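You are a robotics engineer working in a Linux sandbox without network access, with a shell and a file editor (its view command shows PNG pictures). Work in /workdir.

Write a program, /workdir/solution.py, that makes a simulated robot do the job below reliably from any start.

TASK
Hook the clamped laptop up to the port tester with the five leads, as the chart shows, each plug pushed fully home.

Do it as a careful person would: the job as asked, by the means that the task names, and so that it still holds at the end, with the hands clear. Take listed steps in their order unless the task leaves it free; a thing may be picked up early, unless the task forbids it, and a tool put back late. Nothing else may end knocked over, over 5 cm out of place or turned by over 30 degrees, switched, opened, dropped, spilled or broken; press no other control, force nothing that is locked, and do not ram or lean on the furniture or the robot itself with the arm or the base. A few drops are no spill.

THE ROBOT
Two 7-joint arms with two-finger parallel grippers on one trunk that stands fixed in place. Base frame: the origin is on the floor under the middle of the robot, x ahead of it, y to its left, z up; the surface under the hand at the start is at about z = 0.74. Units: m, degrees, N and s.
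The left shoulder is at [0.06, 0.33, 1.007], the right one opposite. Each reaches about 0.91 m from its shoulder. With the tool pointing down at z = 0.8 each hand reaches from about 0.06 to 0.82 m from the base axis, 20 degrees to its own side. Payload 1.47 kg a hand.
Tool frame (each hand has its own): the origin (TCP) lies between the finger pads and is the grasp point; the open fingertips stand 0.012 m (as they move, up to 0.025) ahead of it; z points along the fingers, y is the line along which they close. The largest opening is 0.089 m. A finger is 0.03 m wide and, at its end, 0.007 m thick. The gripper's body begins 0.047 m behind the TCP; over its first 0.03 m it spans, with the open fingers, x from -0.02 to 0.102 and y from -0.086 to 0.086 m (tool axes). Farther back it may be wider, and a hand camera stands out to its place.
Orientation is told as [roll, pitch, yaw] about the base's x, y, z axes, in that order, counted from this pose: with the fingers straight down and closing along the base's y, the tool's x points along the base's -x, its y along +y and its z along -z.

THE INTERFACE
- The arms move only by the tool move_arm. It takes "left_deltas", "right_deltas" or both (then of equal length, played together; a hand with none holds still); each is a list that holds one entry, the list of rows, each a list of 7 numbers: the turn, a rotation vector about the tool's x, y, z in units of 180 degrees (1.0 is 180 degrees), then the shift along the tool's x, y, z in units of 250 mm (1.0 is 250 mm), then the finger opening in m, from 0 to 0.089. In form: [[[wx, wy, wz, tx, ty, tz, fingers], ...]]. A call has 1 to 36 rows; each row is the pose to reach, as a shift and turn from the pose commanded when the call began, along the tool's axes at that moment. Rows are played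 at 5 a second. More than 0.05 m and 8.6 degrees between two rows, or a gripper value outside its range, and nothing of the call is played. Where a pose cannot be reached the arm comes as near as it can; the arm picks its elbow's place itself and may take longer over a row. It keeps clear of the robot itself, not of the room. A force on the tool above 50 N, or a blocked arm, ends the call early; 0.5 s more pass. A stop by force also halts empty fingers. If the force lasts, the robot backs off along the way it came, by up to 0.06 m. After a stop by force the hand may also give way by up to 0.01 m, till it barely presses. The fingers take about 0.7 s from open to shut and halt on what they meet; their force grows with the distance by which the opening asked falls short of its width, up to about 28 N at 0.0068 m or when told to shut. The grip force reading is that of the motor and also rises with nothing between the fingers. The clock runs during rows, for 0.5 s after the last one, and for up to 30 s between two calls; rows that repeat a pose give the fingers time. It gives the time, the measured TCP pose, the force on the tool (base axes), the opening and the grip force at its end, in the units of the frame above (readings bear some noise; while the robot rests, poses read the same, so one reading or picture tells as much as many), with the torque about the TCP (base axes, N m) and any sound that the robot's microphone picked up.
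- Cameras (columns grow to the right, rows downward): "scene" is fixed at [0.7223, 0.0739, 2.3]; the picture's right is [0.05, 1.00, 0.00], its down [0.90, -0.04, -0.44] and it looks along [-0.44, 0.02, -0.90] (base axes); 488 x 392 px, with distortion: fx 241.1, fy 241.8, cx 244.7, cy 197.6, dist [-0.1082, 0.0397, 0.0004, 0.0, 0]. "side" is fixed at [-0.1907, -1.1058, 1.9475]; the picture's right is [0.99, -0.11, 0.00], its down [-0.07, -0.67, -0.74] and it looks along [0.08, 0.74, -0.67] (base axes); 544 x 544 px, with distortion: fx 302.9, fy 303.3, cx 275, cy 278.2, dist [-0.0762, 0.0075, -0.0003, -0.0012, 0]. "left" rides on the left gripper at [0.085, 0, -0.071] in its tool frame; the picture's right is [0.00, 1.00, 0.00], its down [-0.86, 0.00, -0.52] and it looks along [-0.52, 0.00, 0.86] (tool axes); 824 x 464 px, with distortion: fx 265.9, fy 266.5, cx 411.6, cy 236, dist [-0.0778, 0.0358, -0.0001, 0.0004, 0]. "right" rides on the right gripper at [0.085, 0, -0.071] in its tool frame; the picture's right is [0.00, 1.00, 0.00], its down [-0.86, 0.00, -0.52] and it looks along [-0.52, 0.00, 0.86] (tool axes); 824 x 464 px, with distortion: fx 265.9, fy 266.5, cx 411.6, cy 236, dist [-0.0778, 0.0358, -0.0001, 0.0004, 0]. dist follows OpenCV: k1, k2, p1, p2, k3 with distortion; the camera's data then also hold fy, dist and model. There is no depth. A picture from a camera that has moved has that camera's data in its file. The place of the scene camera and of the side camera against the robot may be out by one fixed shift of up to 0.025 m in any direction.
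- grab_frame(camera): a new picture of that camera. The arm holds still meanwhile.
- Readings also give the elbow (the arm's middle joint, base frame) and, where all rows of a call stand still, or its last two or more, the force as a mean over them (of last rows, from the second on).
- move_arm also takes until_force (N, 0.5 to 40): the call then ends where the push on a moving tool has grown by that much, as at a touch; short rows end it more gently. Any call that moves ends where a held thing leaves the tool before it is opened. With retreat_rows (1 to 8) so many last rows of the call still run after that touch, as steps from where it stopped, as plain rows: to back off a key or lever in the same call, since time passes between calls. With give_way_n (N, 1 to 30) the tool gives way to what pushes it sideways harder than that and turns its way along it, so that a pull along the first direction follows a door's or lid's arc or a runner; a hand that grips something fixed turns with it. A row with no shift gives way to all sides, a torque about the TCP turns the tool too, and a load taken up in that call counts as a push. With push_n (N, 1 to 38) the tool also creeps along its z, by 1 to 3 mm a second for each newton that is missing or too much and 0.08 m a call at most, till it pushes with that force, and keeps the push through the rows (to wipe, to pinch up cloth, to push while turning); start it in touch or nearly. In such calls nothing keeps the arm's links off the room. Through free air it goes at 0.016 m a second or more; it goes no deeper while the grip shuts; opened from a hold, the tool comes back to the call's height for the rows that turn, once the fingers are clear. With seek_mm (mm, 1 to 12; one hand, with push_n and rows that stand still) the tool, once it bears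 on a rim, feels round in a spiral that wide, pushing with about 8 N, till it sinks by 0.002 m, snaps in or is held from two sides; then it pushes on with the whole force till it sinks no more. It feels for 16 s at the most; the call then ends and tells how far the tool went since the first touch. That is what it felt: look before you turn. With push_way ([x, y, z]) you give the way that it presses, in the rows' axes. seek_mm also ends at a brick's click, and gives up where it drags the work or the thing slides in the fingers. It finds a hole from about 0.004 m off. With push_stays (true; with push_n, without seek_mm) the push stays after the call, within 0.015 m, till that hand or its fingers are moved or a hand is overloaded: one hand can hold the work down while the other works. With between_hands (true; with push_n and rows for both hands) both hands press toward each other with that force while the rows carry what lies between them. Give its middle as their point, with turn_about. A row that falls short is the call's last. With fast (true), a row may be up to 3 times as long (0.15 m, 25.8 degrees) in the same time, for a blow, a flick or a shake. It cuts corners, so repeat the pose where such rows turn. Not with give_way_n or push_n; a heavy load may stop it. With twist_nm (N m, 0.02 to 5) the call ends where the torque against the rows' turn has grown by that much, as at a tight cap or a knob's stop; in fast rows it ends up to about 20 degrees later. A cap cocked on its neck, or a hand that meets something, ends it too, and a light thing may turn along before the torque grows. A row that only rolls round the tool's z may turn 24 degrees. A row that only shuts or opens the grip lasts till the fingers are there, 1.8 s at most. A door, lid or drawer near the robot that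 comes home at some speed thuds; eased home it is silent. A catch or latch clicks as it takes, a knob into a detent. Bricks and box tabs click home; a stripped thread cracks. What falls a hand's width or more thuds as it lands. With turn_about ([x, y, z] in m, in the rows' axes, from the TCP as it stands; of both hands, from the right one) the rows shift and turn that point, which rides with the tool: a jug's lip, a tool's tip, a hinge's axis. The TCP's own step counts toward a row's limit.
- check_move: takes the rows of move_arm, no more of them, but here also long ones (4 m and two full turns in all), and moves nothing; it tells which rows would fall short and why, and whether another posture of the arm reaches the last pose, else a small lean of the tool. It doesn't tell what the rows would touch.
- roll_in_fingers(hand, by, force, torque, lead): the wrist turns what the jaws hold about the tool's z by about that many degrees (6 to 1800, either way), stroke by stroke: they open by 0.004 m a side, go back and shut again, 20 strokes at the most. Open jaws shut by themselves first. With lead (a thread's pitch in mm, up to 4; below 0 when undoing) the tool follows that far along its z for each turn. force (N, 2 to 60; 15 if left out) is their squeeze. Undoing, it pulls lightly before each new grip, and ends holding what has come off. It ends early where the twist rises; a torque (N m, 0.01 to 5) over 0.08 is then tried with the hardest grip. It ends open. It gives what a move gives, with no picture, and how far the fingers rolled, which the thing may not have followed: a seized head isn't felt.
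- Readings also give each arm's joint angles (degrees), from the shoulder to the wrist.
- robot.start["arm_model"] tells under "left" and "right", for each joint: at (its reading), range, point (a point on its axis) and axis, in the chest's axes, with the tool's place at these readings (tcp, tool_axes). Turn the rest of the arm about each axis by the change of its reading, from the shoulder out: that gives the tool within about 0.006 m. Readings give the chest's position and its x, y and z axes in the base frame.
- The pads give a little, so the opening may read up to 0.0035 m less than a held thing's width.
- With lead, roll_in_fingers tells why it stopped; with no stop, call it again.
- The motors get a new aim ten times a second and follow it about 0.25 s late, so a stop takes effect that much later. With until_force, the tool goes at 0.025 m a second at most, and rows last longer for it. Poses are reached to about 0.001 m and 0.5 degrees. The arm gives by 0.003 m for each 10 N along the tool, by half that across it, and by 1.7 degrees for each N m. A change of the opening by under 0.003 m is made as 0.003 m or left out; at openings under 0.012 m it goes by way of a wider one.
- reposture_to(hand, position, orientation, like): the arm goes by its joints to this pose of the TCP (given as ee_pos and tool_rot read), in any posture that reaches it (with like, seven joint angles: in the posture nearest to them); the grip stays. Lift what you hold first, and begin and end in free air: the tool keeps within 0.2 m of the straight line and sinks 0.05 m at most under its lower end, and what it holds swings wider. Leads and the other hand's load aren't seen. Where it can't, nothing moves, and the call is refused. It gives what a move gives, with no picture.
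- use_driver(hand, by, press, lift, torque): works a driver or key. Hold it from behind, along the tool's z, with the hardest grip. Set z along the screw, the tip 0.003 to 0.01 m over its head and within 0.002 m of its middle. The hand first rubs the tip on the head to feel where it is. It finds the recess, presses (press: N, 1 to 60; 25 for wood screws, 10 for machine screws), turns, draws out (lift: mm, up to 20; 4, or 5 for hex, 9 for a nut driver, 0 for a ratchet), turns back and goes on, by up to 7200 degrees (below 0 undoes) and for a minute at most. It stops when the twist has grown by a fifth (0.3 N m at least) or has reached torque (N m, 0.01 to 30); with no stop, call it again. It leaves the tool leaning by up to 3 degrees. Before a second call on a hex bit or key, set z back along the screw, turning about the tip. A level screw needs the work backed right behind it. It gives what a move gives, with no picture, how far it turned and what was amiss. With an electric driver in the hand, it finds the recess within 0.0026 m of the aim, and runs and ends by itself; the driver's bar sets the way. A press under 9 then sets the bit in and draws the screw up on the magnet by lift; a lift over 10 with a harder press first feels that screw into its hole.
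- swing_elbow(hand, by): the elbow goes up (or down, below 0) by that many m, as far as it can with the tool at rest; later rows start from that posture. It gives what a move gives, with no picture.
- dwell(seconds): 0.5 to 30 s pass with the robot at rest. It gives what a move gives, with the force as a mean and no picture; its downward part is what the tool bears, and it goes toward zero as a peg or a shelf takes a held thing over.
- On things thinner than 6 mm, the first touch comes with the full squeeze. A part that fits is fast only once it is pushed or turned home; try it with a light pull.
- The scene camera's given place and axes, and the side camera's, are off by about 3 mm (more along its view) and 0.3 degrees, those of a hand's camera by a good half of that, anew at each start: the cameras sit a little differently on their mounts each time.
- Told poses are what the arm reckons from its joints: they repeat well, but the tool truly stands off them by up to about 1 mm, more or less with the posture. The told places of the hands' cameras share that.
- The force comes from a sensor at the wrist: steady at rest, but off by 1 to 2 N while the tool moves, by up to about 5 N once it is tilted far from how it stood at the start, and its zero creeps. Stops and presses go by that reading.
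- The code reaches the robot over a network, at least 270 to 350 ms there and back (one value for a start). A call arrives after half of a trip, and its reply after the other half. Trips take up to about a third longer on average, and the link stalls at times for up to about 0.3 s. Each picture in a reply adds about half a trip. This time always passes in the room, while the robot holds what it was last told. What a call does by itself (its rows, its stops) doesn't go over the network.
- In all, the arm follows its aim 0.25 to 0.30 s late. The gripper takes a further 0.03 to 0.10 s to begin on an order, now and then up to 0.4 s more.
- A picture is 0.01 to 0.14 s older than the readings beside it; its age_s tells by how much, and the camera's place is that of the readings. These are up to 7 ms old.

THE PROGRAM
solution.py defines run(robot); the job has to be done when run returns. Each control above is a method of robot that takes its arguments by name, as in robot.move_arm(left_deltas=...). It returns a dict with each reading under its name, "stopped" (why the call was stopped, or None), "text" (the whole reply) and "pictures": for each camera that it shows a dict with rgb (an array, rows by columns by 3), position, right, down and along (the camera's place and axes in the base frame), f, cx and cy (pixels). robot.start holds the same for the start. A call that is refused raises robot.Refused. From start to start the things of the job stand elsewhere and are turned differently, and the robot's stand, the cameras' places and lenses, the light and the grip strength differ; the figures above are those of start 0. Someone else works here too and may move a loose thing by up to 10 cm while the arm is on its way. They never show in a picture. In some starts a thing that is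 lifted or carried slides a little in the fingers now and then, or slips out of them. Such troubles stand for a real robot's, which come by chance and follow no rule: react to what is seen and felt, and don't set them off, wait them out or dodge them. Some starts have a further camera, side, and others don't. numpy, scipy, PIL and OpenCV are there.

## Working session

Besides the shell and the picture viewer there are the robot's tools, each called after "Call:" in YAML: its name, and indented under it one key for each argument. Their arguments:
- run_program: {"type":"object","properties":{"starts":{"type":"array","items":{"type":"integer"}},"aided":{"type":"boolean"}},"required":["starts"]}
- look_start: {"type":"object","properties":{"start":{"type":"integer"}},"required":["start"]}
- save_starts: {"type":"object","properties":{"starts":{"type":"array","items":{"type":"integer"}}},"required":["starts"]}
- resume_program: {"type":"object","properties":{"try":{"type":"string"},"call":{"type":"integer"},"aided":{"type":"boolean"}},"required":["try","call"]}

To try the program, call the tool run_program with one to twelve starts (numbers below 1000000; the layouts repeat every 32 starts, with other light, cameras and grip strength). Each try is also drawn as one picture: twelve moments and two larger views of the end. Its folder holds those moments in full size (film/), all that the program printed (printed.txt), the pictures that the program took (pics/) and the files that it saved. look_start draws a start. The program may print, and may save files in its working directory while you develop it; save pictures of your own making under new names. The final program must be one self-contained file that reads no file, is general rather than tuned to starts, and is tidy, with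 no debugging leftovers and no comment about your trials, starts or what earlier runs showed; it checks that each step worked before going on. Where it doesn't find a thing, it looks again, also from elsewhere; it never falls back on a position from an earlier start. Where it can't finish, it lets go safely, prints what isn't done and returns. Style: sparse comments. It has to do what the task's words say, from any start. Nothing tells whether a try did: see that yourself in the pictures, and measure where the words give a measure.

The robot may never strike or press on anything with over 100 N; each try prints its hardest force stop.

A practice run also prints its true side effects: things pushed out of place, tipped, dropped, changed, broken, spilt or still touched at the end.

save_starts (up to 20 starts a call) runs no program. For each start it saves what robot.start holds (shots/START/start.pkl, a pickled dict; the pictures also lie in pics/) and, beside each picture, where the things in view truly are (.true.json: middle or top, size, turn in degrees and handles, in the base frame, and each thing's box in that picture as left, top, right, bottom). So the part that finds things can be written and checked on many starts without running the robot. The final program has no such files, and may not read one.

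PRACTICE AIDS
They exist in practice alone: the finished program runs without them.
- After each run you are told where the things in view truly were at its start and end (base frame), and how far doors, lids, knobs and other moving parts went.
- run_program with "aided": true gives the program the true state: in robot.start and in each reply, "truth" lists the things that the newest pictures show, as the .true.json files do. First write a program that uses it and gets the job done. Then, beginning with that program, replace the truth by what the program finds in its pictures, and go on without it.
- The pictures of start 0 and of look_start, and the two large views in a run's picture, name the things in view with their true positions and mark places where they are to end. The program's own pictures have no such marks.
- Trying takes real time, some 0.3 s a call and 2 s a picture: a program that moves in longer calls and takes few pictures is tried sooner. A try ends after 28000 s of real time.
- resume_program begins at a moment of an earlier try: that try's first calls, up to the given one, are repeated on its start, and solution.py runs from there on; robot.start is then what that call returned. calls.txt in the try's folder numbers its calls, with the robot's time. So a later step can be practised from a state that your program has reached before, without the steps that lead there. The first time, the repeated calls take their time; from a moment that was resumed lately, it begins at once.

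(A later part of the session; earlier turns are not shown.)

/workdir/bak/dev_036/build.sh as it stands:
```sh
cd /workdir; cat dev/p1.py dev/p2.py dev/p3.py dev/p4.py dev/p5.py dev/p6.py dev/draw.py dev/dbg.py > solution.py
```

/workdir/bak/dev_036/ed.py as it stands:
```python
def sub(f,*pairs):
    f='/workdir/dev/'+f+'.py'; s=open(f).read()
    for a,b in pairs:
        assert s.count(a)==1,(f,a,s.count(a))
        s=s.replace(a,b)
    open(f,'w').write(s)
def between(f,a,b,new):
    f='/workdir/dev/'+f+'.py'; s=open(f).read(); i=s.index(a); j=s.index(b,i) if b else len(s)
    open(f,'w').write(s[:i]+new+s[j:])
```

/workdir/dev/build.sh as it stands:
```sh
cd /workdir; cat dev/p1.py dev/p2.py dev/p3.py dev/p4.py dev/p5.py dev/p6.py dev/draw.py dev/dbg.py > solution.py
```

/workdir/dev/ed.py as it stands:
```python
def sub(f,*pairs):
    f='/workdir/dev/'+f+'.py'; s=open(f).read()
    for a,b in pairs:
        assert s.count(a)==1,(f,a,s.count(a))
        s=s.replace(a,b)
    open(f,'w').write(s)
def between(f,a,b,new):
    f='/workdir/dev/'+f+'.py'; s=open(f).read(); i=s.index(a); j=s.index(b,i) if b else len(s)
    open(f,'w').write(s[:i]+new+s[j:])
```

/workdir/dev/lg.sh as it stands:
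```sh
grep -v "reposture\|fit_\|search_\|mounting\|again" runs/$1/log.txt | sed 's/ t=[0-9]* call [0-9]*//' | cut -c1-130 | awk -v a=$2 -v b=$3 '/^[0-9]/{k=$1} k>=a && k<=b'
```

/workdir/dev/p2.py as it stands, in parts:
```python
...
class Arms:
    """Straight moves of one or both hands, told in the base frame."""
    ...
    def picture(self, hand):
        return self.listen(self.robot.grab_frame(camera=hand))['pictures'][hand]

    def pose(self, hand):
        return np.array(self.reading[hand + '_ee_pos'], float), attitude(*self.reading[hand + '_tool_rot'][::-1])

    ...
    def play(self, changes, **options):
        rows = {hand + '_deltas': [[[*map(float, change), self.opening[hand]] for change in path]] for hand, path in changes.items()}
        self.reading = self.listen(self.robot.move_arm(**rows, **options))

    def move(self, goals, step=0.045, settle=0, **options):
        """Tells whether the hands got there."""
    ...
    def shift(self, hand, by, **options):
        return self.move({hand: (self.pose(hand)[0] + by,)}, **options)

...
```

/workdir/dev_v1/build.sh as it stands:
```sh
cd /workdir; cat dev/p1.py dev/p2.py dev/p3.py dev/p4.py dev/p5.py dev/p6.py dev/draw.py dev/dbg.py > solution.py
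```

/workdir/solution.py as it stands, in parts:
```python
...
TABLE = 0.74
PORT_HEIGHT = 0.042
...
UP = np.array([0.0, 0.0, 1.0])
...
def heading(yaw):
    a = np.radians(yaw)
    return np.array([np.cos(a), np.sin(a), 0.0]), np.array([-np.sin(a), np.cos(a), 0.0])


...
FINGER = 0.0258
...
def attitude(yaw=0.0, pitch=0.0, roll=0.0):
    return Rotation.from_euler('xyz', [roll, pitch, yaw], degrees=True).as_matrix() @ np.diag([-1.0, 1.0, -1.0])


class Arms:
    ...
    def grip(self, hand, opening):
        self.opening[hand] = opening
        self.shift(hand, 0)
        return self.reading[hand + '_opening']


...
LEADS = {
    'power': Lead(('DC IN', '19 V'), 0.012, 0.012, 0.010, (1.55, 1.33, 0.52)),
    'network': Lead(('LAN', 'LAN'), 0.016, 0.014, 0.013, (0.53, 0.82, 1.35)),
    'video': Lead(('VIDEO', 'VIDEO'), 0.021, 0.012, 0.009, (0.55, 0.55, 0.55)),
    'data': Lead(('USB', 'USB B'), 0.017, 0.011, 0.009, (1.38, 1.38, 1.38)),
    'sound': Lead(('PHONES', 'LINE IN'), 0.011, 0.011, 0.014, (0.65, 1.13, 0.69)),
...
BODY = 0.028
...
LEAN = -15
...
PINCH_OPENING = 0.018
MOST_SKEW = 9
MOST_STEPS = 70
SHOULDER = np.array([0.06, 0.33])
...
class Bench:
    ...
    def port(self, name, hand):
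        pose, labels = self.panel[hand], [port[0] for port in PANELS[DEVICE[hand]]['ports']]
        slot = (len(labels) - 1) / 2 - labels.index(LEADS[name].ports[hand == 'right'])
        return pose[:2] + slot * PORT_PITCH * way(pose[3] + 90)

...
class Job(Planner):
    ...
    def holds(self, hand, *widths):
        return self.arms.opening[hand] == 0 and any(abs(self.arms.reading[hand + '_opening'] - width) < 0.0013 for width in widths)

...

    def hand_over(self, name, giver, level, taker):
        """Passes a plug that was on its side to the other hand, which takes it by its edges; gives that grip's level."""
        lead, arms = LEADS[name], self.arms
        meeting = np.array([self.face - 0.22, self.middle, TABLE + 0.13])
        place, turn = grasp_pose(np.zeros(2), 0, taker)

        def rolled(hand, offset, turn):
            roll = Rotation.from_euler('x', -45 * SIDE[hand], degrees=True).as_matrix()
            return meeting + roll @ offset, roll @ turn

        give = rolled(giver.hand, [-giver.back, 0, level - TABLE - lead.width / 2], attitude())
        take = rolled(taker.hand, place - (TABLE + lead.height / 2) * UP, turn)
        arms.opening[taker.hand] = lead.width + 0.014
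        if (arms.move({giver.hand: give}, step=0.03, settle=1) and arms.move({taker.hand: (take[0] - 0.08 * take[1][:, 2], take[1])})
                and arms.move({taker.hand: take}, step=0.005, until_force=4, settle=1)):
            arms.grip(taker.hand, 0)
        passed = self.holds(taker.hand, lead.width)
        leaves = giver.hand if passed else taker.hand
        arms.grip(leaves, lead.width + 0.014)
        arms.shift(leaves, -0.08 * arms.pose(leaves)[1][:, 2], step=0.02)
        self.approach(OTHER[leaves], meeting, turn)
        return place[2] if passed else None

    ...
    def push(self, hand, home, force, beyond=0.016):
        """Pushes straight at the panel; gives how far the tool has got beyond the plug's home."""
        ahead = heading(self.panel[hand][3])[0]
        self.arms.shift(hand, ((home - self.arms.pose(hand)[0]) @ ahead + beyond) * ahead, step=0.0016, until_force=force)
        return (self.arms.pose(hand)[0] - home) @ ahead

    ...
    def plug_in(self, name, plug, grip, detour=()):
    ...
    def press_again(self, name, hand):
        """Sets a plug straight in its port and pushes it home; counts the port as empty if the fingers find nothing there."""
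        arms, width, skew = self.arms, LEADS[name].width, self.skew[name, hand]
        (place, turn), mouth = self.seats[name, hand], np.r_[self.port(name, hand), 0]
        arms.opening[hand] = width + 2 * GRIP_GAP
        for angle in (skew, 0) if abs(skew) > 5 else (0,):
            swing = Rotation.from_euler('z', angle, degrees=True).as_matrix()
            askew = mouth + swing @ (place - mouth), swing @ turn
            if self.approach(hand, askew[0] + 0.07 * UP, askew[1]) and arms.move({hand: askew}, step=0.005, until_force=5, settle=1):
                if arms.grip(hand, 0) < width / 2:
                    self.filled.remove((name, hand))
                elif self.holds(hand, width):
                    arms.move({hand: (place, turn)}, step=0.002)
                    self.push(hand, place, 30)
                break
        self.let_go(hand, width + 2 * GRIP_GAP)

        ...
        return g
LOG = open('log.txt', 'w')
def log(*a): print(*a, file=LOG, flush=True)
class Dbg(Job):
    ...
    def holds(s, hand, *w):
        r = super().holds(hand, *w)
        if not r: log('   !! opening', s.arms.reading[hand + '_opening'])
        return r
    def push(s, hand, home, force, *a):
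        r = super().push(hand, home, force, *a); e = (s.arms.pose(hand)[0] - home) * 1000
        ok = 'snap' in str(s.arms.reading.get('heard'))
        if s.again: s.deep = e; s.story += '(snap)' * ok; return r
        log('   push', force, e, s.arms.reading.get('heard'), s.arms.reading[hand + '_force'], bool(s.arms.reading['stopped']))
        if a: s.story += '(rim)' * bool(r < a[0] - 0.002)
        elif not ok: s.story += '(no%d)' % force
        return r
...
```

```bash
cd /workdir; for s in 132 110 135 103 160 161 162; do echo == $s; grep -h "push\|plug_in\|again\|insert f" runs/044_start$s/log.txt | grep -v again | sed 's/ t=[0-9]* / /; s/c[0-9.]* (.*) //; s/  */ /g' | tr '\n' ' ' | sed 's/ \([0-9]*\) call/\n\1 call/g' | cut -c1-330 | grep push; echo; done
```

```text
== 132
0 call 11 plug_in video left   push 10 [-6.334 0.139 0. ] None [-4.8, 0.5, 1.9] False  push 30 [4.666 0.539 3.6 ] snap [-26.1, 6.5, 9.1] False
1 call 28 plug_in video right   push 10 [-6.775 -0.588 -0. ] None [-7.5, -1.4, 2.7] False  push 30 [ 0.525 -0.088 3.9 ] None [-1.4, 0.1, -0.9] True  push 38 [ 3.425 -0.188 2.8 ] None [-33.1, -6.3, 10.8] False  push 35 [1. 0.1 0.4] None [-3.4, -1.2, 3.2] True  !! insert failed
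2 call 57 plug_in video right   push 10 [-4.975 0.712 -0.6 ] None [-3.0, 0.6, -0.4] False  push 30 [-4.075 2.012 -2.5 ] None [-3.8, -0.4, 1.1] True  push 38 [ 3.325 4.112 -3.7 ] None [-28.7, -3.1, 8.1] False  !! insert failed  push 10 [-9.333 -0.388 0.1 ] None [-5.0, -1.1, 1.6] False  push 30 [ 0.667 -0.588 -0.3 ] snap [-4.5, -0
16 call 247 plug_in sound left   push 10 [-9.714 -0.061 -0. ] None [-2.7, -1.8, 0.0] False  push 30 [-1.614 0.039 -0.6 ] snap [-2.7, -0.8, 0.4] True
62 call 787 plug_in data left   push 10 [-6.074 0.039 -0.3 ] None [-7.4, 1.7, 2.2] False
63 call 803 plug_in data right   push 10 [-7.48 -0.888 -0.2 ] None [-8.9, 0.1, 1.8] False  push 30 [ 3.22 -1.488 0.5 ] snap [-37.2, -3.0, 7.1] False
69 call 870 plug_in video right   push 10 [-3.375 0.312 -0.4 ] None [-0.7, 0.4, 0.3] False  push 30 [ 4.025 2.012 -3.5 ] None [-1.2, 0.4, 0.3] True  push 38 [ 4.725 3.312 -4.4 ] None [-29.3, -5.7, 4.3] False  !! insert failed 

== 110
1 call 22 plug_in video left   push 10 [-8.424 0.606 -0.2 ] None [2.1, -1.1, -1.2] True  push 30 [ 2.976 -0.194 0.1 ] snap [-36.2, 4.2, 7.4] False
2 call 39 plug_in video right   push 10 [-7.825 0.089 0.4 ] None [0.2, 0.2, -0.2] True
4 call 67 plug_in sound right   push 10 [-11.264 1.488 -0. ] None [-3.4, 0.8, -0.7] False
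5 call 83 plug_in sound left   push 10 [-10.932 0.205 -0.4 ] None [-4.6, 0.4, 0.6] False  push 30 [-1.432 0.205 -0.6 ] snap [-3.4, 0.3, -0.5] True
11 call 157 plug_in data left   push 10 [-9.278 0.505 -1. ] None [-1.0, 0.3, -1.1] True
12 call 173 plug_in data right   push 10 [-6.751 0.588 -0.4 ] None [-6.0, 0.6, 2.0] False
16 call 224 plug_in power left   push 10 [-8.115 0.506 -0.8 ] None [-6.7, 2.2, 1.4] False
17 call 240 plug_in power right   push 10 [-7.5 0.789 -0.9 ] None [-5.3, -0.4, -0.3] False
20 call 283 plug_in network right   push 10 [-9.413 0.689 0. ] None [-2.5, 0.9, -0.6] False  push 30 [1.587 0.989 0.4 ] snap [-2.2, 1.0, -0.5] True
21 call 298 plug_in network left   push 10 [-9.87 0.606 -0.8 ] None [-3.2, 1.5, 0.3] False  push 30 [-0.27 0.706 -1.2 ] snap [-1.6, 1.7, -1.3] True 

== 135
 push 10 [-7.011 1.194 -0.1 ] None [-5.2, -0.4, 1.5] False
1 call 33 plug_in video left   push 10 [-6.421 0.249 -0.2 ] None [-7.4, -0.2, 2.7] False
4 call 73 plug_in sound left   push 10 [-9.22 0.049 0.5 ] None [-2.2, 0.8, 0.3] False  push 30 [-1.32 -0.151 0.2 ] snap [-3.0, 0.3, -0.2] True
5 call 88 plug_in sound right   push 10 [-10.296 1.092 0.4 ] None [-2.9, 1.2, 0.0] False  push 30 [ 0.104 1.592 -0.4 ] snap [-1.1, 1.5, -1.0] True
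9 call 138 plug_in data right   push 10 [-7.501 1.093 -0.5 ] None [1.5, 2.3, -1.3] True
11 call 165 plug_in data left   push 10 [-6.62 -0.051 -0. ] None [-6.6, 1.3, 3.0] False
12 call 182 plug_in power left   push 10 [-7.121 0.05 -0.1 ] None [-5.7, 1.3, 2.9] False
13 call 198 plug_in power right   push 10 [-7.422 1.495 0.3 ] None [-3.9, 0.3, 0.9] False
19 call 274 plug_in network right   push 10 [-9.417 1.394 -0.1 ] None [-3.5, 0.8, 0.7] False  push 30 [ 0.983 1.894 -0.1 ] snap [-1.7, 1.1, 0.0] True
20 call 289 plug_in network left   push 10 [-9.721 0.449 0. ] None [-4.8, -0.3, 0.3] False  push 30 [ 0.179 0.049 -0.2 ] snap [-3.5, 0.5, 0.9] True 

== 103
 push 10 [-7.38 0.436 -2.8 ] None [-6.7, -1.1, -1.2] False  !! insert failed  push 10 [-6.28 0.736 0.1 ] None [-7.4, -1.6, 1.5] False  push 30 [1.32 1.836 2.9 ] None [-1.8, 1.5, -1.5] True  push 38 [2.92 1.836 2.8 ] None [-34.8, -10.2, 8.6] False  push 35 [0.9 0. 0.3] None [-4.5, -2.6, 1.8] True  !! insert failed
8 call 141 plug_in video right   push 10 [-6.58 0.736 -0.4 ] None [-6.3, -0.6, -0.7] False
9 call 157 plug_in video left   push 10 [-7.163 0.293 -0.3 ] None [-8.6, 0.1, 1.6] False  push 30 [ 0.937 -0.607 0.2 ] snap [-2.0, 0.6, 0.0] True
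11 call 186 plug_in sound right   push 10 [-10.583 0.436 0.2 ] None [-4.9, -0.8, -0.4] False  push 30 [-1.083 0.636 -0.6 ] snap [-3.0, -0.2, -1.8] True
12 call 201 plug_in sound left   push 10 [-10.855 -0.207 -0.5 ] None [-4.8, 1.2, 2.6] False  push 30 [-0.855 -0.307 -0.7 ] snap [-3.3, 0.2, 0.5] True
16 call 249 plug_in data right   push 10 [-7.649 0.736 0.3 ] None [-8.7, -0.8, 1.7] False
17 call 265 plug_in data left   push 10 [-6.909 -0.107 -0.2 ] None [-7.6, 0.2, 3.4] False
19 call 295 plug_in power left   push 10 [-7.971 0.193 -0.2 ] None [-6.2, -0.2, 2.7] False
20 call 311 plug_in power right   push 10 [-8.311 0.836 0.2 ] None [-9.0, -2.1, 1.6] False
25 call 376 plug_in network right   push 10 [-10.845 0.536 -1.2 ] None [-5.8, -1.8, -0.7] False
26 call 392 plug_in network left   push 10 [-9.817 0.093 -0.3 ] None [-4.8, 0.4, 0.1] False  push 30 [-0.017 -0.107 -0.6 ] snap [-2.4, 0.2, -0.3] True 

== 160
0 call 11 plug_in sound right   push 10 [-10.937 0.395 0.2 ] None [-5.1, -0.2, 3.3] False  push 30 [-0.237 0.595 -0.3 ] snap [-2.2, 0.6, -0.3] True
1 call 26 plug_in sound left   push 10 [-11.664 0.286 0.2 ] None [-5.5, 2.0, 3.3] False
6 call 87 plug_in power left   push 10 [-7.39 0.186 -0.5 ] None [-5.5, 1.1, -0.1] False
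7 call 103 plug_in power right   push 10 [-8.167 0.895 -0.4 ] None [-4.9, -1.2, 0.8] False
13 call 179 plug_in video right   push 10 [-6.515 0.395 0.5 ] None [-5.9, -0.5, 0.7] False  push 30 [2.385 0.895 0.1 ] snap [-3.6, -1.2, 1.8] True
14 call 196 plug_in video left   push 10 [-7.027 0.586 0.1 ] None [-6.7, -0.4, 2.1] False
18 call 252 plug_in network right   push 10 [-11.441 0.195 0.3 ] None [0.0, 0.1, 0.1] True
19 call 268 plug_in network left   push 10 [-9.308 0.386 -0.3 ] None [-3.5, 0.4, 1.3] False  push 30 [ 0.992 0.486 -0.5 ] snap [-3.5, -0.2, 0.8] True
21 call 300 plug_in data left   push 10 [-7.145 0.086 -0.6 ] None [-7.9, 2.7, 0.9] False
22 call 316 plug_in data right   push 10 [-10.363 -0.305 -0.2 ] None [0.1, 0.1, -0.3] True 

== 161
0 call 11 plug_in video right   push 10 [-6.489 0.356 0.2 ] None [-7.6, -1.8, 2.8] False  push 30 [2.111 1.156 0.3 ] snap [-4.1, -1.1, 2.5] True
1 call 28 plug_in video left   push 10 [-6.922 0.239 -0.1 ] None [-0.6, 1.1, 0.1] True
4 call 67 plug_in sound right   push 10 [-10.482 0.156 0.3 ] None [-5.3, -1.9, 2.2] False  push 30 [-0.882 0.056 -0.1 ] snap [-2.2, -0.6, -0.9] True
5 call 82 plug_in sound left   push 10 [-9.528 0.538 0.1 ] None [-2.0, 0.0, 1.0] False  push 30 [-1.628 0.338 -0.6 ] snap [-2.2, -0.3, -0.8] True
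11 call 159 plug_in power right   push 10 [-9.193 -0.344 0.4 ] None [-2.9, -0.7, 1.0] True
12 call 176 plug_in power left   push 10 [-8.016 0.64 -0.5 ] None [1.4, 1.5, -0.1] True
16 call 231 plug_in data left   push 10 [-6.275 0.539 -0. ] None [-1.3, 0.4, 0.8] True
17 call 247 plug_in data right   push 10 [-7.784 0.056 0.4 ] None [-8.3, -1.0, 2.4] False  !! insert failed
19 call 281 plug_in data right   push 10 [-7.184 0.356 -0.2 ] None [-8.4, -0.8, 2.9] False
26 call 369 plug_in network right   push 10 [-9.291 0.156 0.3 ] None [-6.9, -1.7, 2.2] False  push 30 [-0.091 0.156 0. ] snap [-3.8, 0.4, 0.1] True
28 call 395 plug_in network left   push 10 [-9.869 0.539 0.2 ] None [-5.5, 1.8, 3.1] False  push 30 [-0.569 0.539 -0. ] snap [-3.1, 1.1, 3.2] True 

== 162
0 call 11 plug_in video right   push 10 [-7.29 0.611 0.1 ] None [-7.3, 0.0, 2.1] False
1 call 27 plug_in video left   push 10 [-9.669 0.231 -0.2 ] None [-0.7, -0.9, 2.9] True  push 30 [ 0.631 -0.469 3.1 ] None [-3.2, -1.1, 1.8] True  push 38 [ 3.731 -0.269 1.9 ] snap [-30.8, 8.4, 9.1] False
3 call 57 plug_in sound right   push 10 [-10.908 0.41 0.1 ] None [-3.2, -0.2, 0.7] False  push 30 [-0.308 0.31 -0.3 ] snap [-3.8, 0.4, 1.1] True
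6 call 100 plug_in sound left   push 10 [-14.731 0.231 -0.1 ] None [-1.1, -0.9, 1.4] True  push 30 [-5.731 -0.769 1.4 ] None [-4.4, 0.5, 1.8] True  push 38 [ 1.069 -1.069 -0.1 ] snap [-37.5, 12.5, 10.4] False
9 call 141 plug_in power left   push 10 [-8.007 0.231 -0.2 ] None [-7.4, 1.7, 3.4] False
10 call 157 plug_in power right   push 10 [-7.179 0.411 -0.5 ] None [-5.0, -0.1, -0.1] False
13 call 201 plug_in network right   push 10 [-9.685 0.411 0.3 ] None [-3.6, 0.7, 0.8] False  push 30 [ 0.515 0.611 -0.2 ] snap [-3.7, -0.1, 0.4] True
14 call 216 plug_in network left   push 10 [-9.588 -0.169 -0.3 ] None [-5.9, 0.2, 1.1] False  push 30 [ 0.012 -0.269 -0.1 ] snap [-4.6, -0.2, 0.9] True
17 call 260 plug_in data left   push 10 [-6.75 -0.269 -0. ] None [-6.2, 0.9, 1.0] False  push 30 [0.35 0.231 5. ] None [-5.1, 0.7, 1.2] True  push 38 [ 2.05 -0.369 4.9 ] None [-2.4, 0.6, 0.1] True  !! insert failed
21 call 320 plug_in data left   push 10 [-6.85 -0.069 0. ] None [-7.3, 0.3, 1.8] False  push 30 [ 4.25 -0.369 0.6 ] snap [-36.0, 9.2, 7.3] False
22 call 337 plug_in data right   push 10 [-6.402 0.211 -0.1 ] None [-5.7, 0.0, 1.5] False 
```

```bash
cd /workdir; awk '/def push/,/def plug_in/' bak/dev_036/p6.py; for r in runs/036* runs/037* runs/038*; do echo $r $(cat $r/printed.txt | tail -1 | grep -o '!!\|(seek)\|(rim)\|(no[0-9]*)' | tr '\n' ' '); done; for s in 110 132; do echo == $s; grep -h "push\|plug_in\|insert f\|stopped" runs/038_start$s/log.txt | sed 's/ t=[0-9]* / /; s/c[0-9.]* (.*) //; s/  */ /g' | cut -c1-100| tr '\n' ' ' | sed 's/ \([0-9]*\) call/\n\1 call/g' | cut -c1-400 ; echo; done
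```

```text
    def push(self, hand, home, turn, force):
        """Pushes straight at the panel; gives how far the tool has got beyond the plug's home."""
        self.arms.move({hand: (home + 0.016 * heading(self.panel[hand][3])[0], turn)}, step=0.0016, until_force=force)
        return self.arms.pose(hand)[0][0] - home[0]

    def insert(self, name, grip, level, high):
        """Pushes the held plug into its port; tells whether it snapped home."""
        lead, arms, hand = LEADS[name], self.arms, grip.hand
        ahead, turn = heading(self.panel[hand][3])[0], attitude(self.panel[hand][3], LEAN)
        home = np.r_[self.port(name, hand), level + PORT_HEIGHT - lead.height / 2] - (BODY / 2 + grip.back + FINGER * turn[0, 2]) * ahead
        before, snaps = home - (lead.tip + 0.011) * ahead, arms.sounds.count('snap')

        def pending():
            return arms.sounds.count('snap') == snaps and self.holds(hand, lead.width)

        if high:
            arms.move({hand: (np.r_[(arms.pose(hand)[0] + before)[:2] / 2, TABLE + 0.21], turn)}, step=0.03)
        if not (arms.move({hand: (before + 0.06 * UP, turn)}, step=0.03) and self.holds(hand, lead.width)):
            return False
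        if arms.move({hand: (before, turn)}, step=0.005, until_force=5, settle=1):
            depth = self.push(hand, home, turn, 26)
            if pending() and depth < -0.005:
                arms.move({hand: (home + (depth - 0.003) * ahead, turn)}, step=0.01, settle=1)
                arms.play({hand: [np.zeros(6)] * 5}, push_n=24, seek_mm=6, push_way=[float(v) for v in ahead @ turn])
                depth = arms.pose(hand)[0][0] - home[0]
            if pending() and depth > -0.005:
                # The fingers may have met the panel first: take the plug farther back.
                arms.grip(hand, lead.width + 0.004)
                arms.shift(hand, -0.005 * ahead, step=0.01, settle=1)
                arms.grip(hand, 0)
                if pending():
                    self.push(hand, arms.pose(hand)[0], turn, 33)
            if arms.sounds.count('snap') > snaps:
                self.seats[name, hand] = (arms.pose(hand)[0] + (grip.back - 0.012) * ahead, turn)
                return True
            arms.shift(hand, (before - arms.pose(hand)[0]) @ ahead * ahead, step=0.004)
        arms.shift(hand, 0.06 * UP - 0.005 * ahead, step=0.02)
        return False

    def plug_in(self, name, plug, grip, detour=()):
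runs/036_start105
runs/036_start41
runs/036_start47
runs/036_start79
runs/037_start100
runs/037_start101
runs/037_start102
runs/037_start103
runs/037_start104
runs/037_start109
runs/037_start96
runs/037_start97
runs/037_start98
runs/037_start99
runs/038_start103 !!
runs/038_start106
runs/038_start107
runs/038_start108
runs/038_start110 !! !!
runs/038_start111
runs/038_start132 !! !! !! !! !!
runs/038_start135
== 110
1 call 22 plug_in video right   push 26 [-5.754 0.08 -7.1 ] None  !! stopped stopped in row 4 (right hand): the held thing left the tool; the commanded pose is now t  !! insert failed
6 call 88 plug_in video left 
10 call 137 plug_in video right   push 26 [-3.854 0.78 -0.8 ] None  push 33 [7.8 1.2 0.2] None  !! insert failed
12 call 173 plug_in video right   push 26 [-5.754 0.78 -0.5 ] None  !! stopped stopped in row 5 (right hand): it sank and bears again, or is held from two sides; the c
14 call 201 plug_in sound right 
15 call 215 plug_in sound left 
18 call 256 plug_in network right 
19 call 270 plug_in network left 
22 call 309 plug_in data left 
23 call 324 plug_in data right 
26 call 361 plug_in power left   push 26 [-3.915 0.185 -0.5 ] snap
27 call 375 plug_in power right  

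== 132
0 call 11 plug_in video left 
1 call 25 plug_in video right 
2 call 40 plug_in power right 
4 call 66 plug_in power left   push 26 [-2.693 0.145 -0.2 ] snap
8 call 118 plug_in data left 
10 call 143 plug_in data right 
13 call 190 plug_in network left   push 26 [-5.801 0.145 -0.6 ] None  !! insert failed
18 call 255 plug_in network left   push 26 [-11.701 -0.155 1.1 ] None  !! stopped stopped in row 3 (left hand): the force on the tool passed its limit at 50 N (the readin  !! insert failed
20 call 290 plug_in network left   push 26 [-10.001 -0.155 2.1 ] None  !! stopped stopped in row 5 (left hand): it sank and bears again, or is held from two sides; the co  !! insert failed
21 call 313 plug_in network left   push 26 [-9.701 0.145 3. ] None  !! insert failed
24 call 359 plug_in network left   push 26 [-11.601 -0.555 0.2 ] None  !! stopped stopped in row 5 (left hand): it sank and bears again, or is held from two sides; the co  !! insert failed
25 call 382 plug_in network left   push 26 [-6.501 0.145 -2.3 ] None  !! stopped stopped in row 5 (left hand): it sank and bears again, or is held from two sides; the co
29 call 434 plug_in sound left 
30 call 448 plug_in sound right  
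```

```bash
cd /workdir; cat dev/bx.sh; cat dev/x16.py | head -30; cat > dev/x20.py <<'E'

def run(robot):
    a = Arms(robot); h = 'right'; a.opening[h] = 0
    p0, R = a.pose(h); home = p0 + [0.020, 0, 0]
    a.picture(h)
    for dy, dz, top in ((3.5, 0, 11), (0, 3, 11), (0, -3, 11), (1.5, 0, 11), (0, 1.5, 11), (0, -1.5, 11), (0, 0, 40)):
        off = np.array([0, dy, dz]) / 1000
        a.move({h: (p0 + off + [0.006, 0, 0], R)}, step=0.005, settle=1)
        base = a.pose(h)[0]; f0 = np.array(a.reading[h + '_force']); out = []
        cmd = 0
        for k in range(30):
            a.play({h: [np.r_[0, 0, 0, np.array([0.001 if k < 14 else 0.002, 0, 0]) @ R / 0.25]] * 2})
            e = (a.pose(h)[0] - home) * 1000; f = np.array(a.reading[h + '_force']) - f0
            if abs(f[0]) > 1: out.append('%.1f/%.0f' % (e[0], -f[0]) + ('(%s)' % a.reading['heard'] if a.reading.get('heard') else ''))
            if -f[0] > top or a.reading.get('heard'): break
        print(dy, dz, ' '.join(out), 'end', e.round(1), f.round(1), np.round(a.reading[h + '_moment'], 2))
        a.picture(h)
        if a.reading.get('heard'): break
        a.shift(h, [-0.012, 0, 0], step=0.004, settle=1)
        a.picture(h)
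E
cat dev/p1.py dev/p2.py dev/x20.py > solution.py
```

```text
# bx.sh xfile run k : experiment build with the saved state of survey k
cd /workdir; cat dev/p1.py dev/p2.py dev/p3.py dev/p4.py dev/p5.py dev/p6.py dev/draw.py > solution.py
python - $2 $3 >> solution.py <<'P'
import sys,pickle
s=pickle.load(open(f'runs/{sys.argv[1]}/s{int(sys.argv[2]):02d}.pkl','rb'))
print('STATE=',dict(shift={k:v.tolist() for k,v in s['shift'].items()},panel={k:v.tolist() for k,v in s['panel'].items()},filled=sorted(s['filled'])))
print('call',s['call']-2,file=sys.stderr)
P
cat dev/$1.py >> solution.py

np.set_printoptions(precision=3,suppress=True,linewidth=200)
def restore(robot,s):
    j=Job(robot); j.shift={k:np.array(v) for k,v in s['shift'].items()}; j.panel={k:np.array(v) for k,v in s['panel'].items()}; j.filled=set(map(tuple,s['filled'])); return j
def run(robot):
    j=restore(robot,STATE); a=j.arms; hand,name=WHO; a.opening[hand]=0
    p,turn=a.pose(hand); ahead=heading(j.panel[hand][3])[0]
    for k in range(1,15):
        a.move({hand:(p+0.001*k*ahead,turn)},step=0.0016,settle=2)
        r=a.reading; print(k,(a.pose(hand)[0]-p)*1000,r[hand+'_force'],r[hand+'_moment'],r[hand+'_tool_rot'],r.get('heard'))
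        if r.get('heard') or abs(r[hand+'_force'][0])>40: break
```

Call:
resume_program:
  try: "runs/044_start132"
  call: 37

```text
start 132: the program ran to its end; ended at 221 s after 114 calls; force stops 0; side effects: video lead b is still touched; picture: runs/045_start132/film.png
truly, at the start (base frame, m): power lead middle [0.298, -0.005, 0.741]; power plug middle [0.433, 0.019, 0.746], turned -92.0 degrees; power plug middle [0.431, -0.039, 0.746], turned -92.0 degrees; network lead middle [0.438, -0.336, 0.744]; network plug middle [0.577, -0.317, 0.747], turned -92.0 degrees; network plug middle [0.571, -0.374, 0.747], turned -92.0 degrees; video lead middle [0.383, 0.006, 0.745]; video plug middle [0.518, -0.008, 0.746], turned -112.0 degrees; video plug middle [0.497, -0.062, 0.746], turned -112.0 degrees; data lead middle [0.479, 0.095, 0.743]; data plug middle [0.6, 0.159, 0.745], turned -75.0 degrees; data plug middle [0.615, 0.103, 0.745], turned -75.0 degrees; sound lead middle [0.421, -0.26, 0.744]; sound plug middle [0.52, -0.163, 0.745], turned -54.0 degrees; sound plug middle [0.554, -0.21, 0.745], turned -58.0 degrees; swab tube middle [0.625, -0.437, 0.784], turned -90.0 degrees
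truly, at the end (base frame, m): power lead middle [0.298, -0.005, 0.74]; power plug middle [0.433, 0.019, 0.746], turned -92.0 degrees; power plug middle [0.431, -0.038, 0.746], turned -93.0 degrees; network lead middle [0.438, -0.336, 0.744]; network plug middle [0.577, -0.317, 0.747], turned -92.0 degrees; network plug middle [0.571, -0.374, 0.747], turned -92.0 degrees; video lead middle [0.518, -0.039, 0.761]; video plug middle [0.62, 0.126, 0.783], turned -88.0 degrees; video plug middle [0.62, -0.2, 0.782], turned -90.0 degrees; data lead middle [0.479, 0.093, 0.743]; data plug middle [0.6, 0.159, 0.745], turned -75.0 degrees; data plug middle [0.615, 0.103, 0.745], turned -75.0 degrees; sound lead middle [0.421, -0.26, 0.744]; sound plug middle [0.52, -0.163, 0.745], turned -54.0 degrees; sound plug middle [0.554, -0.21, 0.745], turned -58.0 degrees; swab tube middle [0.625, -0.437, 0.784], turned -90.0 degrees
3.5 0 -9.2/2 -9.1/6 -8.9/8 -8.8/9 -8.7/12 end [-8.7  4.  -1. ] [-12.   -2.    2.9] [0.02 0.14 0.  ]
0 3 -9.0/1 -8.9/4 -8.9/6 -7.3/4 -6.8/6 -6.8/6 -6.3/8 -6.0/10 -4.8/11 -4.8/11 -4.2/15 end [-4.2 -0.3  0.9] [-14.6  -2.4   2.4] [-0.06  0.2  -0.09]
0 -3 -8.7/3 -8.7/5 -8.6/8 -8.4/11 -8.3/14 end [-8.3  0.3 -1.2] [-13.5  -1.9   5.5] [-0.04  0.11 -0.04]
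1.5 0 -8.8/2 -8.8/6 -8.7/9 -8.7/9 -8.6/12 end [-8.6  1.9 -0.3] [-11.6  -1.    3.3] [0.01 0.11 0.02]
0 1.5 -8.8/1 -8.1/2 -7.7/4 -7.4/5 -6.6/7 -6.4/8 -6.1/11 -5.0/10 -4.7/12 end [-4.7 -0.4  0.7] [-12.2  -3.    4.7] [-0.05  0.14 -0.09]
0 -1.5 -8.9/3 -8.4/3 -7.4/4 -7.4/4 -6.9/8 -6.8/9 -6.4/11 -5.1/11 -4.8/13 end [-4.8 -0.2 -0.3] [-13.1  -3.1   7.6] [-0.01  0.01 -0.08]
0 0 -8.1/2 -7.7/3 -6.9/4 -6.6/6 -6.3/8 -6.3/8 -6.0/11 -5.0/10 -4.5/13 -3.7/16 0.3/11(snap) end [ 0.3 -0.4  0. ] [-11.2  -2.4   3.8] [-0.02  0.08 -0.05]
```

```bash
cd /workdir; ls runs/045_start132/pics | grep png | tr '\n' ' '; python - <<'E'
import cv2,glob,numpy as np
fs=sorted(glob.glob('runs/045_start132/pics/*_right.png'))
fs=[f for f in fs if not f.split('/')[-1].startswith('000')]
ims=[cv2.resize(cv2.imread(f)[170:350,322:502],None,fx=2.4,fy=2.4,interpolation=cv2.INTER_CUBIC) for f in [fs[-14],fs[-13],fs[-9],fs[-8],fs[-2],fs[-1]]]
cv2.imwrite('v/a.png',np.vstack([np.hstack(ims[:3]),np.hstack(ims[3:])]))
E
```

```text
050_right.png 065_right.png 067_right.png 088_right.png 090_right.png 104_right.png 106_right.png 120_right.png 122_right.png 139_right.png 141_right.png 158_right.png 160_right.png 180_right.png 
```

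View /workdir/v/a.png

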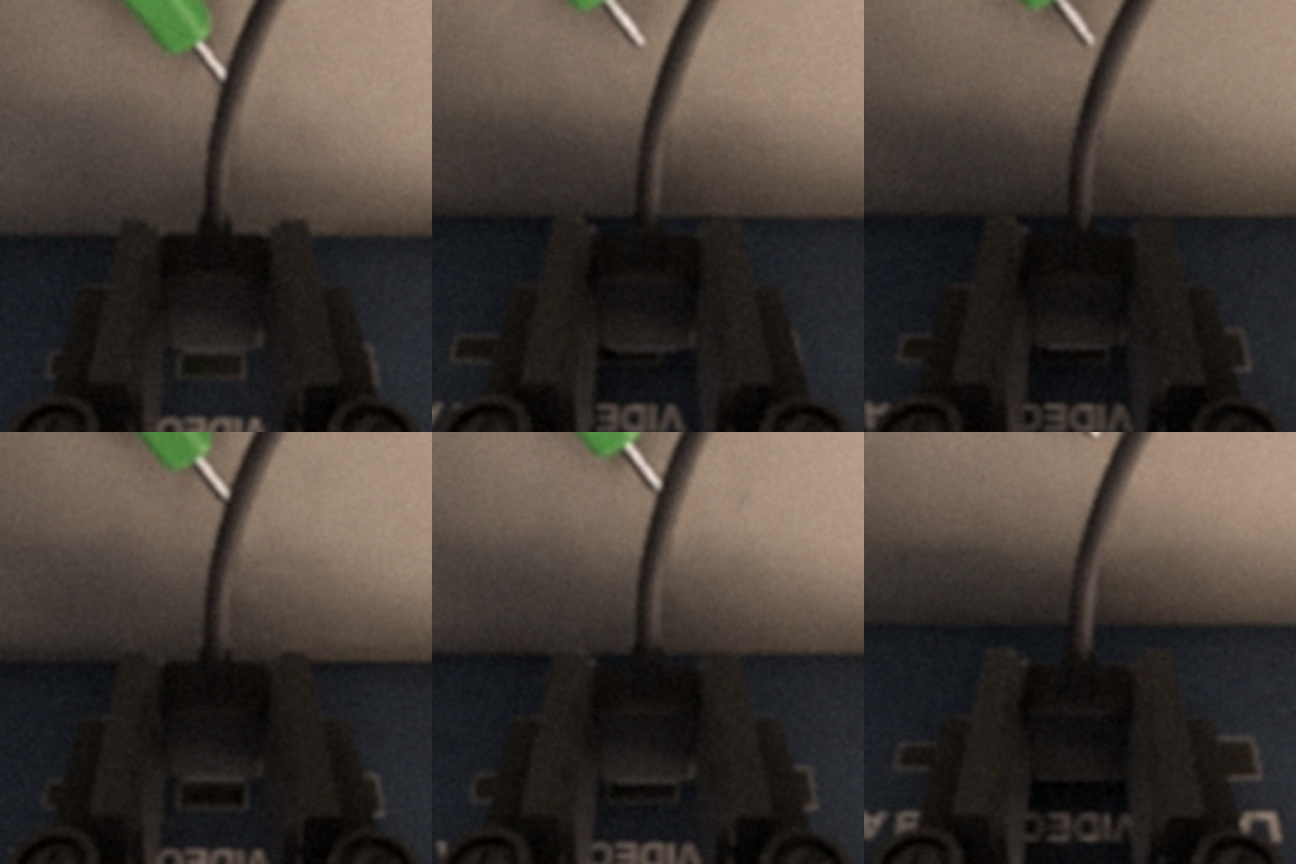

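```bash
cd /workdir; cp -r dev bak/dev_045; python - <<'E'
import sys; sys.path.insert(0,'dev')
from ed import *
between('p6','    def push(self','    def plug_in(self','''    def push(self, hand, force):
        """Pushes straight at the panel with a steady force; gives how far ahead the tool has come."""
        ahead = heading(self.panel[hand][3])[0]
        self.arms.play({hand: [np.zeros(6)] * 10}, push_n=force, push_way=[float(v) for v in ahead @ self.arms.pose(hand)[1]])
        return self.arms.pose(hand)[0] @ ahead

    def enter(self, name, hand, before, turn):
        """Tries spots round a port till the plug gives under a light push, as it does in the mouth but not on the rim."""
        arms, (ahead, left) = self.arms, heading(self.panel[hand][3])
        for across, up in PECKS:
            if not arms.move({hand: (before + across * left + up * UP, turn)}, step=0.005, until_force=5, settle=1):
                break
            arms.shift(hand, (STAND_OFF + 0.008) * ahead, step=0.001, until_force=4)
            touch = arms.pose(hand)[0] @ ahead
            if self.push(hand, 15) > max(touch + 0.0013, before @ ahead + STAND_OFF + 0.0015):
                return True
            if not self.holds(hand, LEADS[name].width):
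                break
            arms.shift(hand, -STAND_OFF * ahead, step=0.004)
        return False

    def insert(self, name, grip, level, high):
        """Pushes the held plug into its port; tells whether it snapped home."""
        lead, arms, hand = LEADS[name], self.arms, grip.hand
        ahead, turn = heading(self.panel[hand][3])[0], attitude(self.panel[hand][3], LEAN)
        home = np.r_[self.port(name, hand), level + PORT_HEIGHT - lead.height / 2] - (BODY / 2 + grip.back + FINGER * turn[0, 2]) * ahead
        before, snaps = home - (lead.tip + STAND_OFF) * ahead, arms.sounds.count('snap')

        def under_way():
            return arms.sounds.count('snap') == snaps and self.holds(hand, lead.width)

        if high:
            arms.move({hand: (np.r_[(arms.pose(hand)[0] + before)[:2] / 2, TABLE + 0.21], turn)}, step=0.03)
        if not (arms.move({hand: (before + 0.06 * UP, turn)}, step=0.03) and self.holds(hand, lead.width)):
            return False
        if self.enter(name, hand, before, turn):
            for force in (23, 31, 38):
                if under_way():
                    self.push(hand, force)
            if under_way():
                # The fingers may have met the panel first: take the plug farther back.
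                arms.grip(hand, lead.width + 0.004)
                arms.shift(hand, -0.005 * ahead, step=0.01, settle=1)
                arms.grip(hand, 0)
                if under_way():
                    self.push(hand, 35)
        if arms.sounds.count('snap') > snaps:
            self.seats[name, hand] = (arms.pose(hand)[0] + (grip.back - 0.012) * ahead, turn)
            return True
        arms.shift(hand, ((before - arms.pose(hand)[0]) @ ahead - 0.005) * ahead, step=0.004)
        arms.shift(hand, 0.06 * UP, step=0.02)
        return False

''')
sub('p6',("""                    self.push(hand, place, 30)""","""                    self.push(hand, 31)"""))
sub('p5',("""MOST_SKEW = 9
""","""STAND_OFF = 0.011
PECKS = [(across / 1000, up / 1000) for up in (0, 3, -3, 6) for across in (0, 2, -2)] + [(0.004, 0), (-0.004, 0)]
MOST_SKEW = 9
"""))
between('dbg','    def push(s,','    def hand_over','''    def push(s, hand, force):
        p = s.arms.pose(hand)[0]; r = super().push(hand, force); e = (s.arms.pose(hand)[0] - p) * 1000
        ok = 'snap' in str(s.arms.reading.get('heard'))
        if s.again: s.deep = e; s.story += '(snap)' * ok; return r
        log('   push', force, 'from', ((p - s.before) * 1000 - [11, 0, 0]).round(1), 'by', e.round(1), s.arms.reading.get('heard'), s.arms.reading[hand + '_force'], s.arms.reading['stopped'])
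        s.pecks += force == 15
        if force > 30 and not ok: s.story += '(no%d)' % force
        return r
    def enter(s, name, hand, before, turn):
        s.before, s.pecks = before, 0
        r = super().enter(name, hand, before + BIAS(), turn)
        s.story += '(%d)' % s.pecks * (s.pecks != 1)
        return r
''')
sub('dbg',("LOG = open","BIAS = lambda: 0\nLOG = open"))
E
sh dev/build.sh; cat >> solution.py <<'E'
RNG = np.random.default_rng(1)
def BIAS():
    b = RNG.uniform(-1, 1, 3) * [0.002, 0.003, 0.004]; log('   bias', b * 1000); return b
E
```

```text
(no output)
```

Call:
run_program:
  starts: [132,162]

```text
start 132: the program ran to its end; ended at 1453 s after 663 calls; force stops 0; side effects: none; picture: runs/046_start132/film.png
truly, at the start (base frame, m): power lead middle [0.298, -0.005, 0.741]; power plug middle [0.433, 0.019, 0.746], turned -92.0 degrees; power plug middle [0.431, -0.039, 0.746], turned -92.0 degrees; network lead middle [0.438, -0.336, 0.744]; network plug middle [0.577, -0.317, 0.747], turned -92.0 degrees; network plug middle [0.571, -0.374, 0.747], turned -92.0 degrees; video lead middle [0.383, 0.006, 0.745]; video plug middle [0.518, -0.008, 0.746], turned -112.0 degrees; video plug middle [0.497, -0.062, 0.746], turned -112.0 degrees; data lead middle [0.479, 0.095, 0.743]; data plug middle [0.6, 0.159, 0.745], turned -75.0 degrees; data plug middle [0.615, 0.103, 0.745], turned -75.0 degrees; sound lead middle [0.421, -0.26, 0.744]; sound plug middle [0.52, -0.163, 0.745], turned -54.0 degrees; sound plug middle [0.554, -0.21, 0.745], turned -58.0 degrees; swab tube middle [0.625, -0.437, 0.784], turned -90.0 degrees
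truly, at the end (base frame, m): power lead middle [0.519, 0.03, 0.759]; power plug middle [0.621, 0.192, 0.782], turned -90.0 degrees; power plug middle [0.621, -0.134, 0.782], turned -91.0 degrees; network lead middle [0.525, -0.011, 0.771]; network plug middle [0.623, -0.167, 0.782], turned 90.0 degrees; network plug middle [0.622, 0.159, 0.782], turned -90.0 degrees; video lead middle [0.519, -0.038, 0.757]; video plug middle [0.62, 0.126, 0.782], turned -90.0 degrees; video plug middle [0.62, -0.2, 0.782], turned -90.0 degrees; data lead middle [0.531, -0.086, 0.763]; data plug middle [0.62, 0.093, 0.782], turned -90.0 degrees; data plug middle [0.62, -0.266, 0.781], turned -90.0 degrees; sound lead middle [0.529, -0.119, 0.763]; sound plug middle [0.623, 0.06, 0.782], turned -90.0 degrees; sound plug middle [0.623, -0.299, 0.782], turned -90.0 degrees; swab tube middle [0.625, -0.437, 0.784], turned -90.0 degrees
10 filled  Iv(4) Iv Ip dp Ip dd dd rd dd Id Id dn Ln(no31)(no38)(no35)!!^ Ln4~(no31)(no38)(no35)!!^ dn4 dn ds ds Is Is dn6 rn7~ Ln4~(no31)(no38)(no35)!!^ In(no31)(no38)(no35)!!^ Ln4~(no31) In dn^ dn dn rn dn rn dn In(hand)(3)PPPPPPPPPP

start 162: the program ran to its end; ended at 856 s after 388 calls; force stops 0; side effects: none; picture: runs/046_start162/film.png
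truly, at the start (base frame, m): power lead middle [0.524, 0.046, 0.743]; power plug middle [0.659, 0.069, 0.746], turned -92.0 degrees; power plug middle [0.657, 0.011, 0.746], turned -92.0 degrees; network lead middle [0.443, -0.361, 0.743]; network plug middle [0.558, -0.283, 0.747], turned -68.0 degrees; network plug middle [0.58, -0.337, 0.747], turned -68.0 degrees; video lead middle [0.427, -0.106, 0.744]; video plug middle [0.529, -0.049, 0.746], turned -90.0 degrees; video plug middle [0.579, -0.1, 0.746], turned -82.0 degrees; data lead middle [0.381, 0.181, 0.743]; data plug middle [0.518, 0.173, 0.745], turned -105.0 degrees; data plug middle [0.502, 0.118, 0.745], turned -105.0 degrees; sound lead middle [0.487, -0.155, 0.743]; sound plug middle [0.631, -0.148, 0.745], turned -101.0 degrees; sound plug middle [0.612, -0.205, 0.745], turned -89.0 degrees; swab tube middle [0.675, -0.487, 0.784], turned -90.0 degrees
truly, at the end (base frame, m): power lead middle [0.568, -0.019, 0.761]; power plug middle [0.671, 0.143, 0.782], turned -90.0 degrees; power plug middle [0.671, -0.183, 0.782], turned -92.0 degrees; network lead middle [0.568, -0.053, 0.762]; network plug middle [0.672, 0.109, 0.782], turned -90.0 degrees; network plug middle [0.672, -0.216, 0.782], turned -93.0 degrees; video lead middle [0.57, -0.086, 0.758]; video plug middle [0.67, 0.076, 0.782], turned -90.0 degrees; video plug middle [0.671, -0.249, 0.782], turned -90.0 degrees; data lead middle [0.58, -0.135, 0.765]; data plug middle [0.67, 0.044, 0.782], turned -90.0 degrees; data plug middle [0.671, -0.316, 0.782], turned -90.0 degrees; sound lead middle [0.58, -0.166, 0.762]; sound plug middle [0.673, 0.011, 0.782], turned -89.0 degrees; sound plug middle [0.673, -0.349, 0.782],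 turned -90.0 degrees; swab tube middle [0.675, -0.487, 0.784], turned -90.0 degrees
10 filled  Iv(6) Iv ds Is ds rs Is dp dp Ip Ip dn rn In In rd Id dd Id(2)PPPPPPPPPP
```

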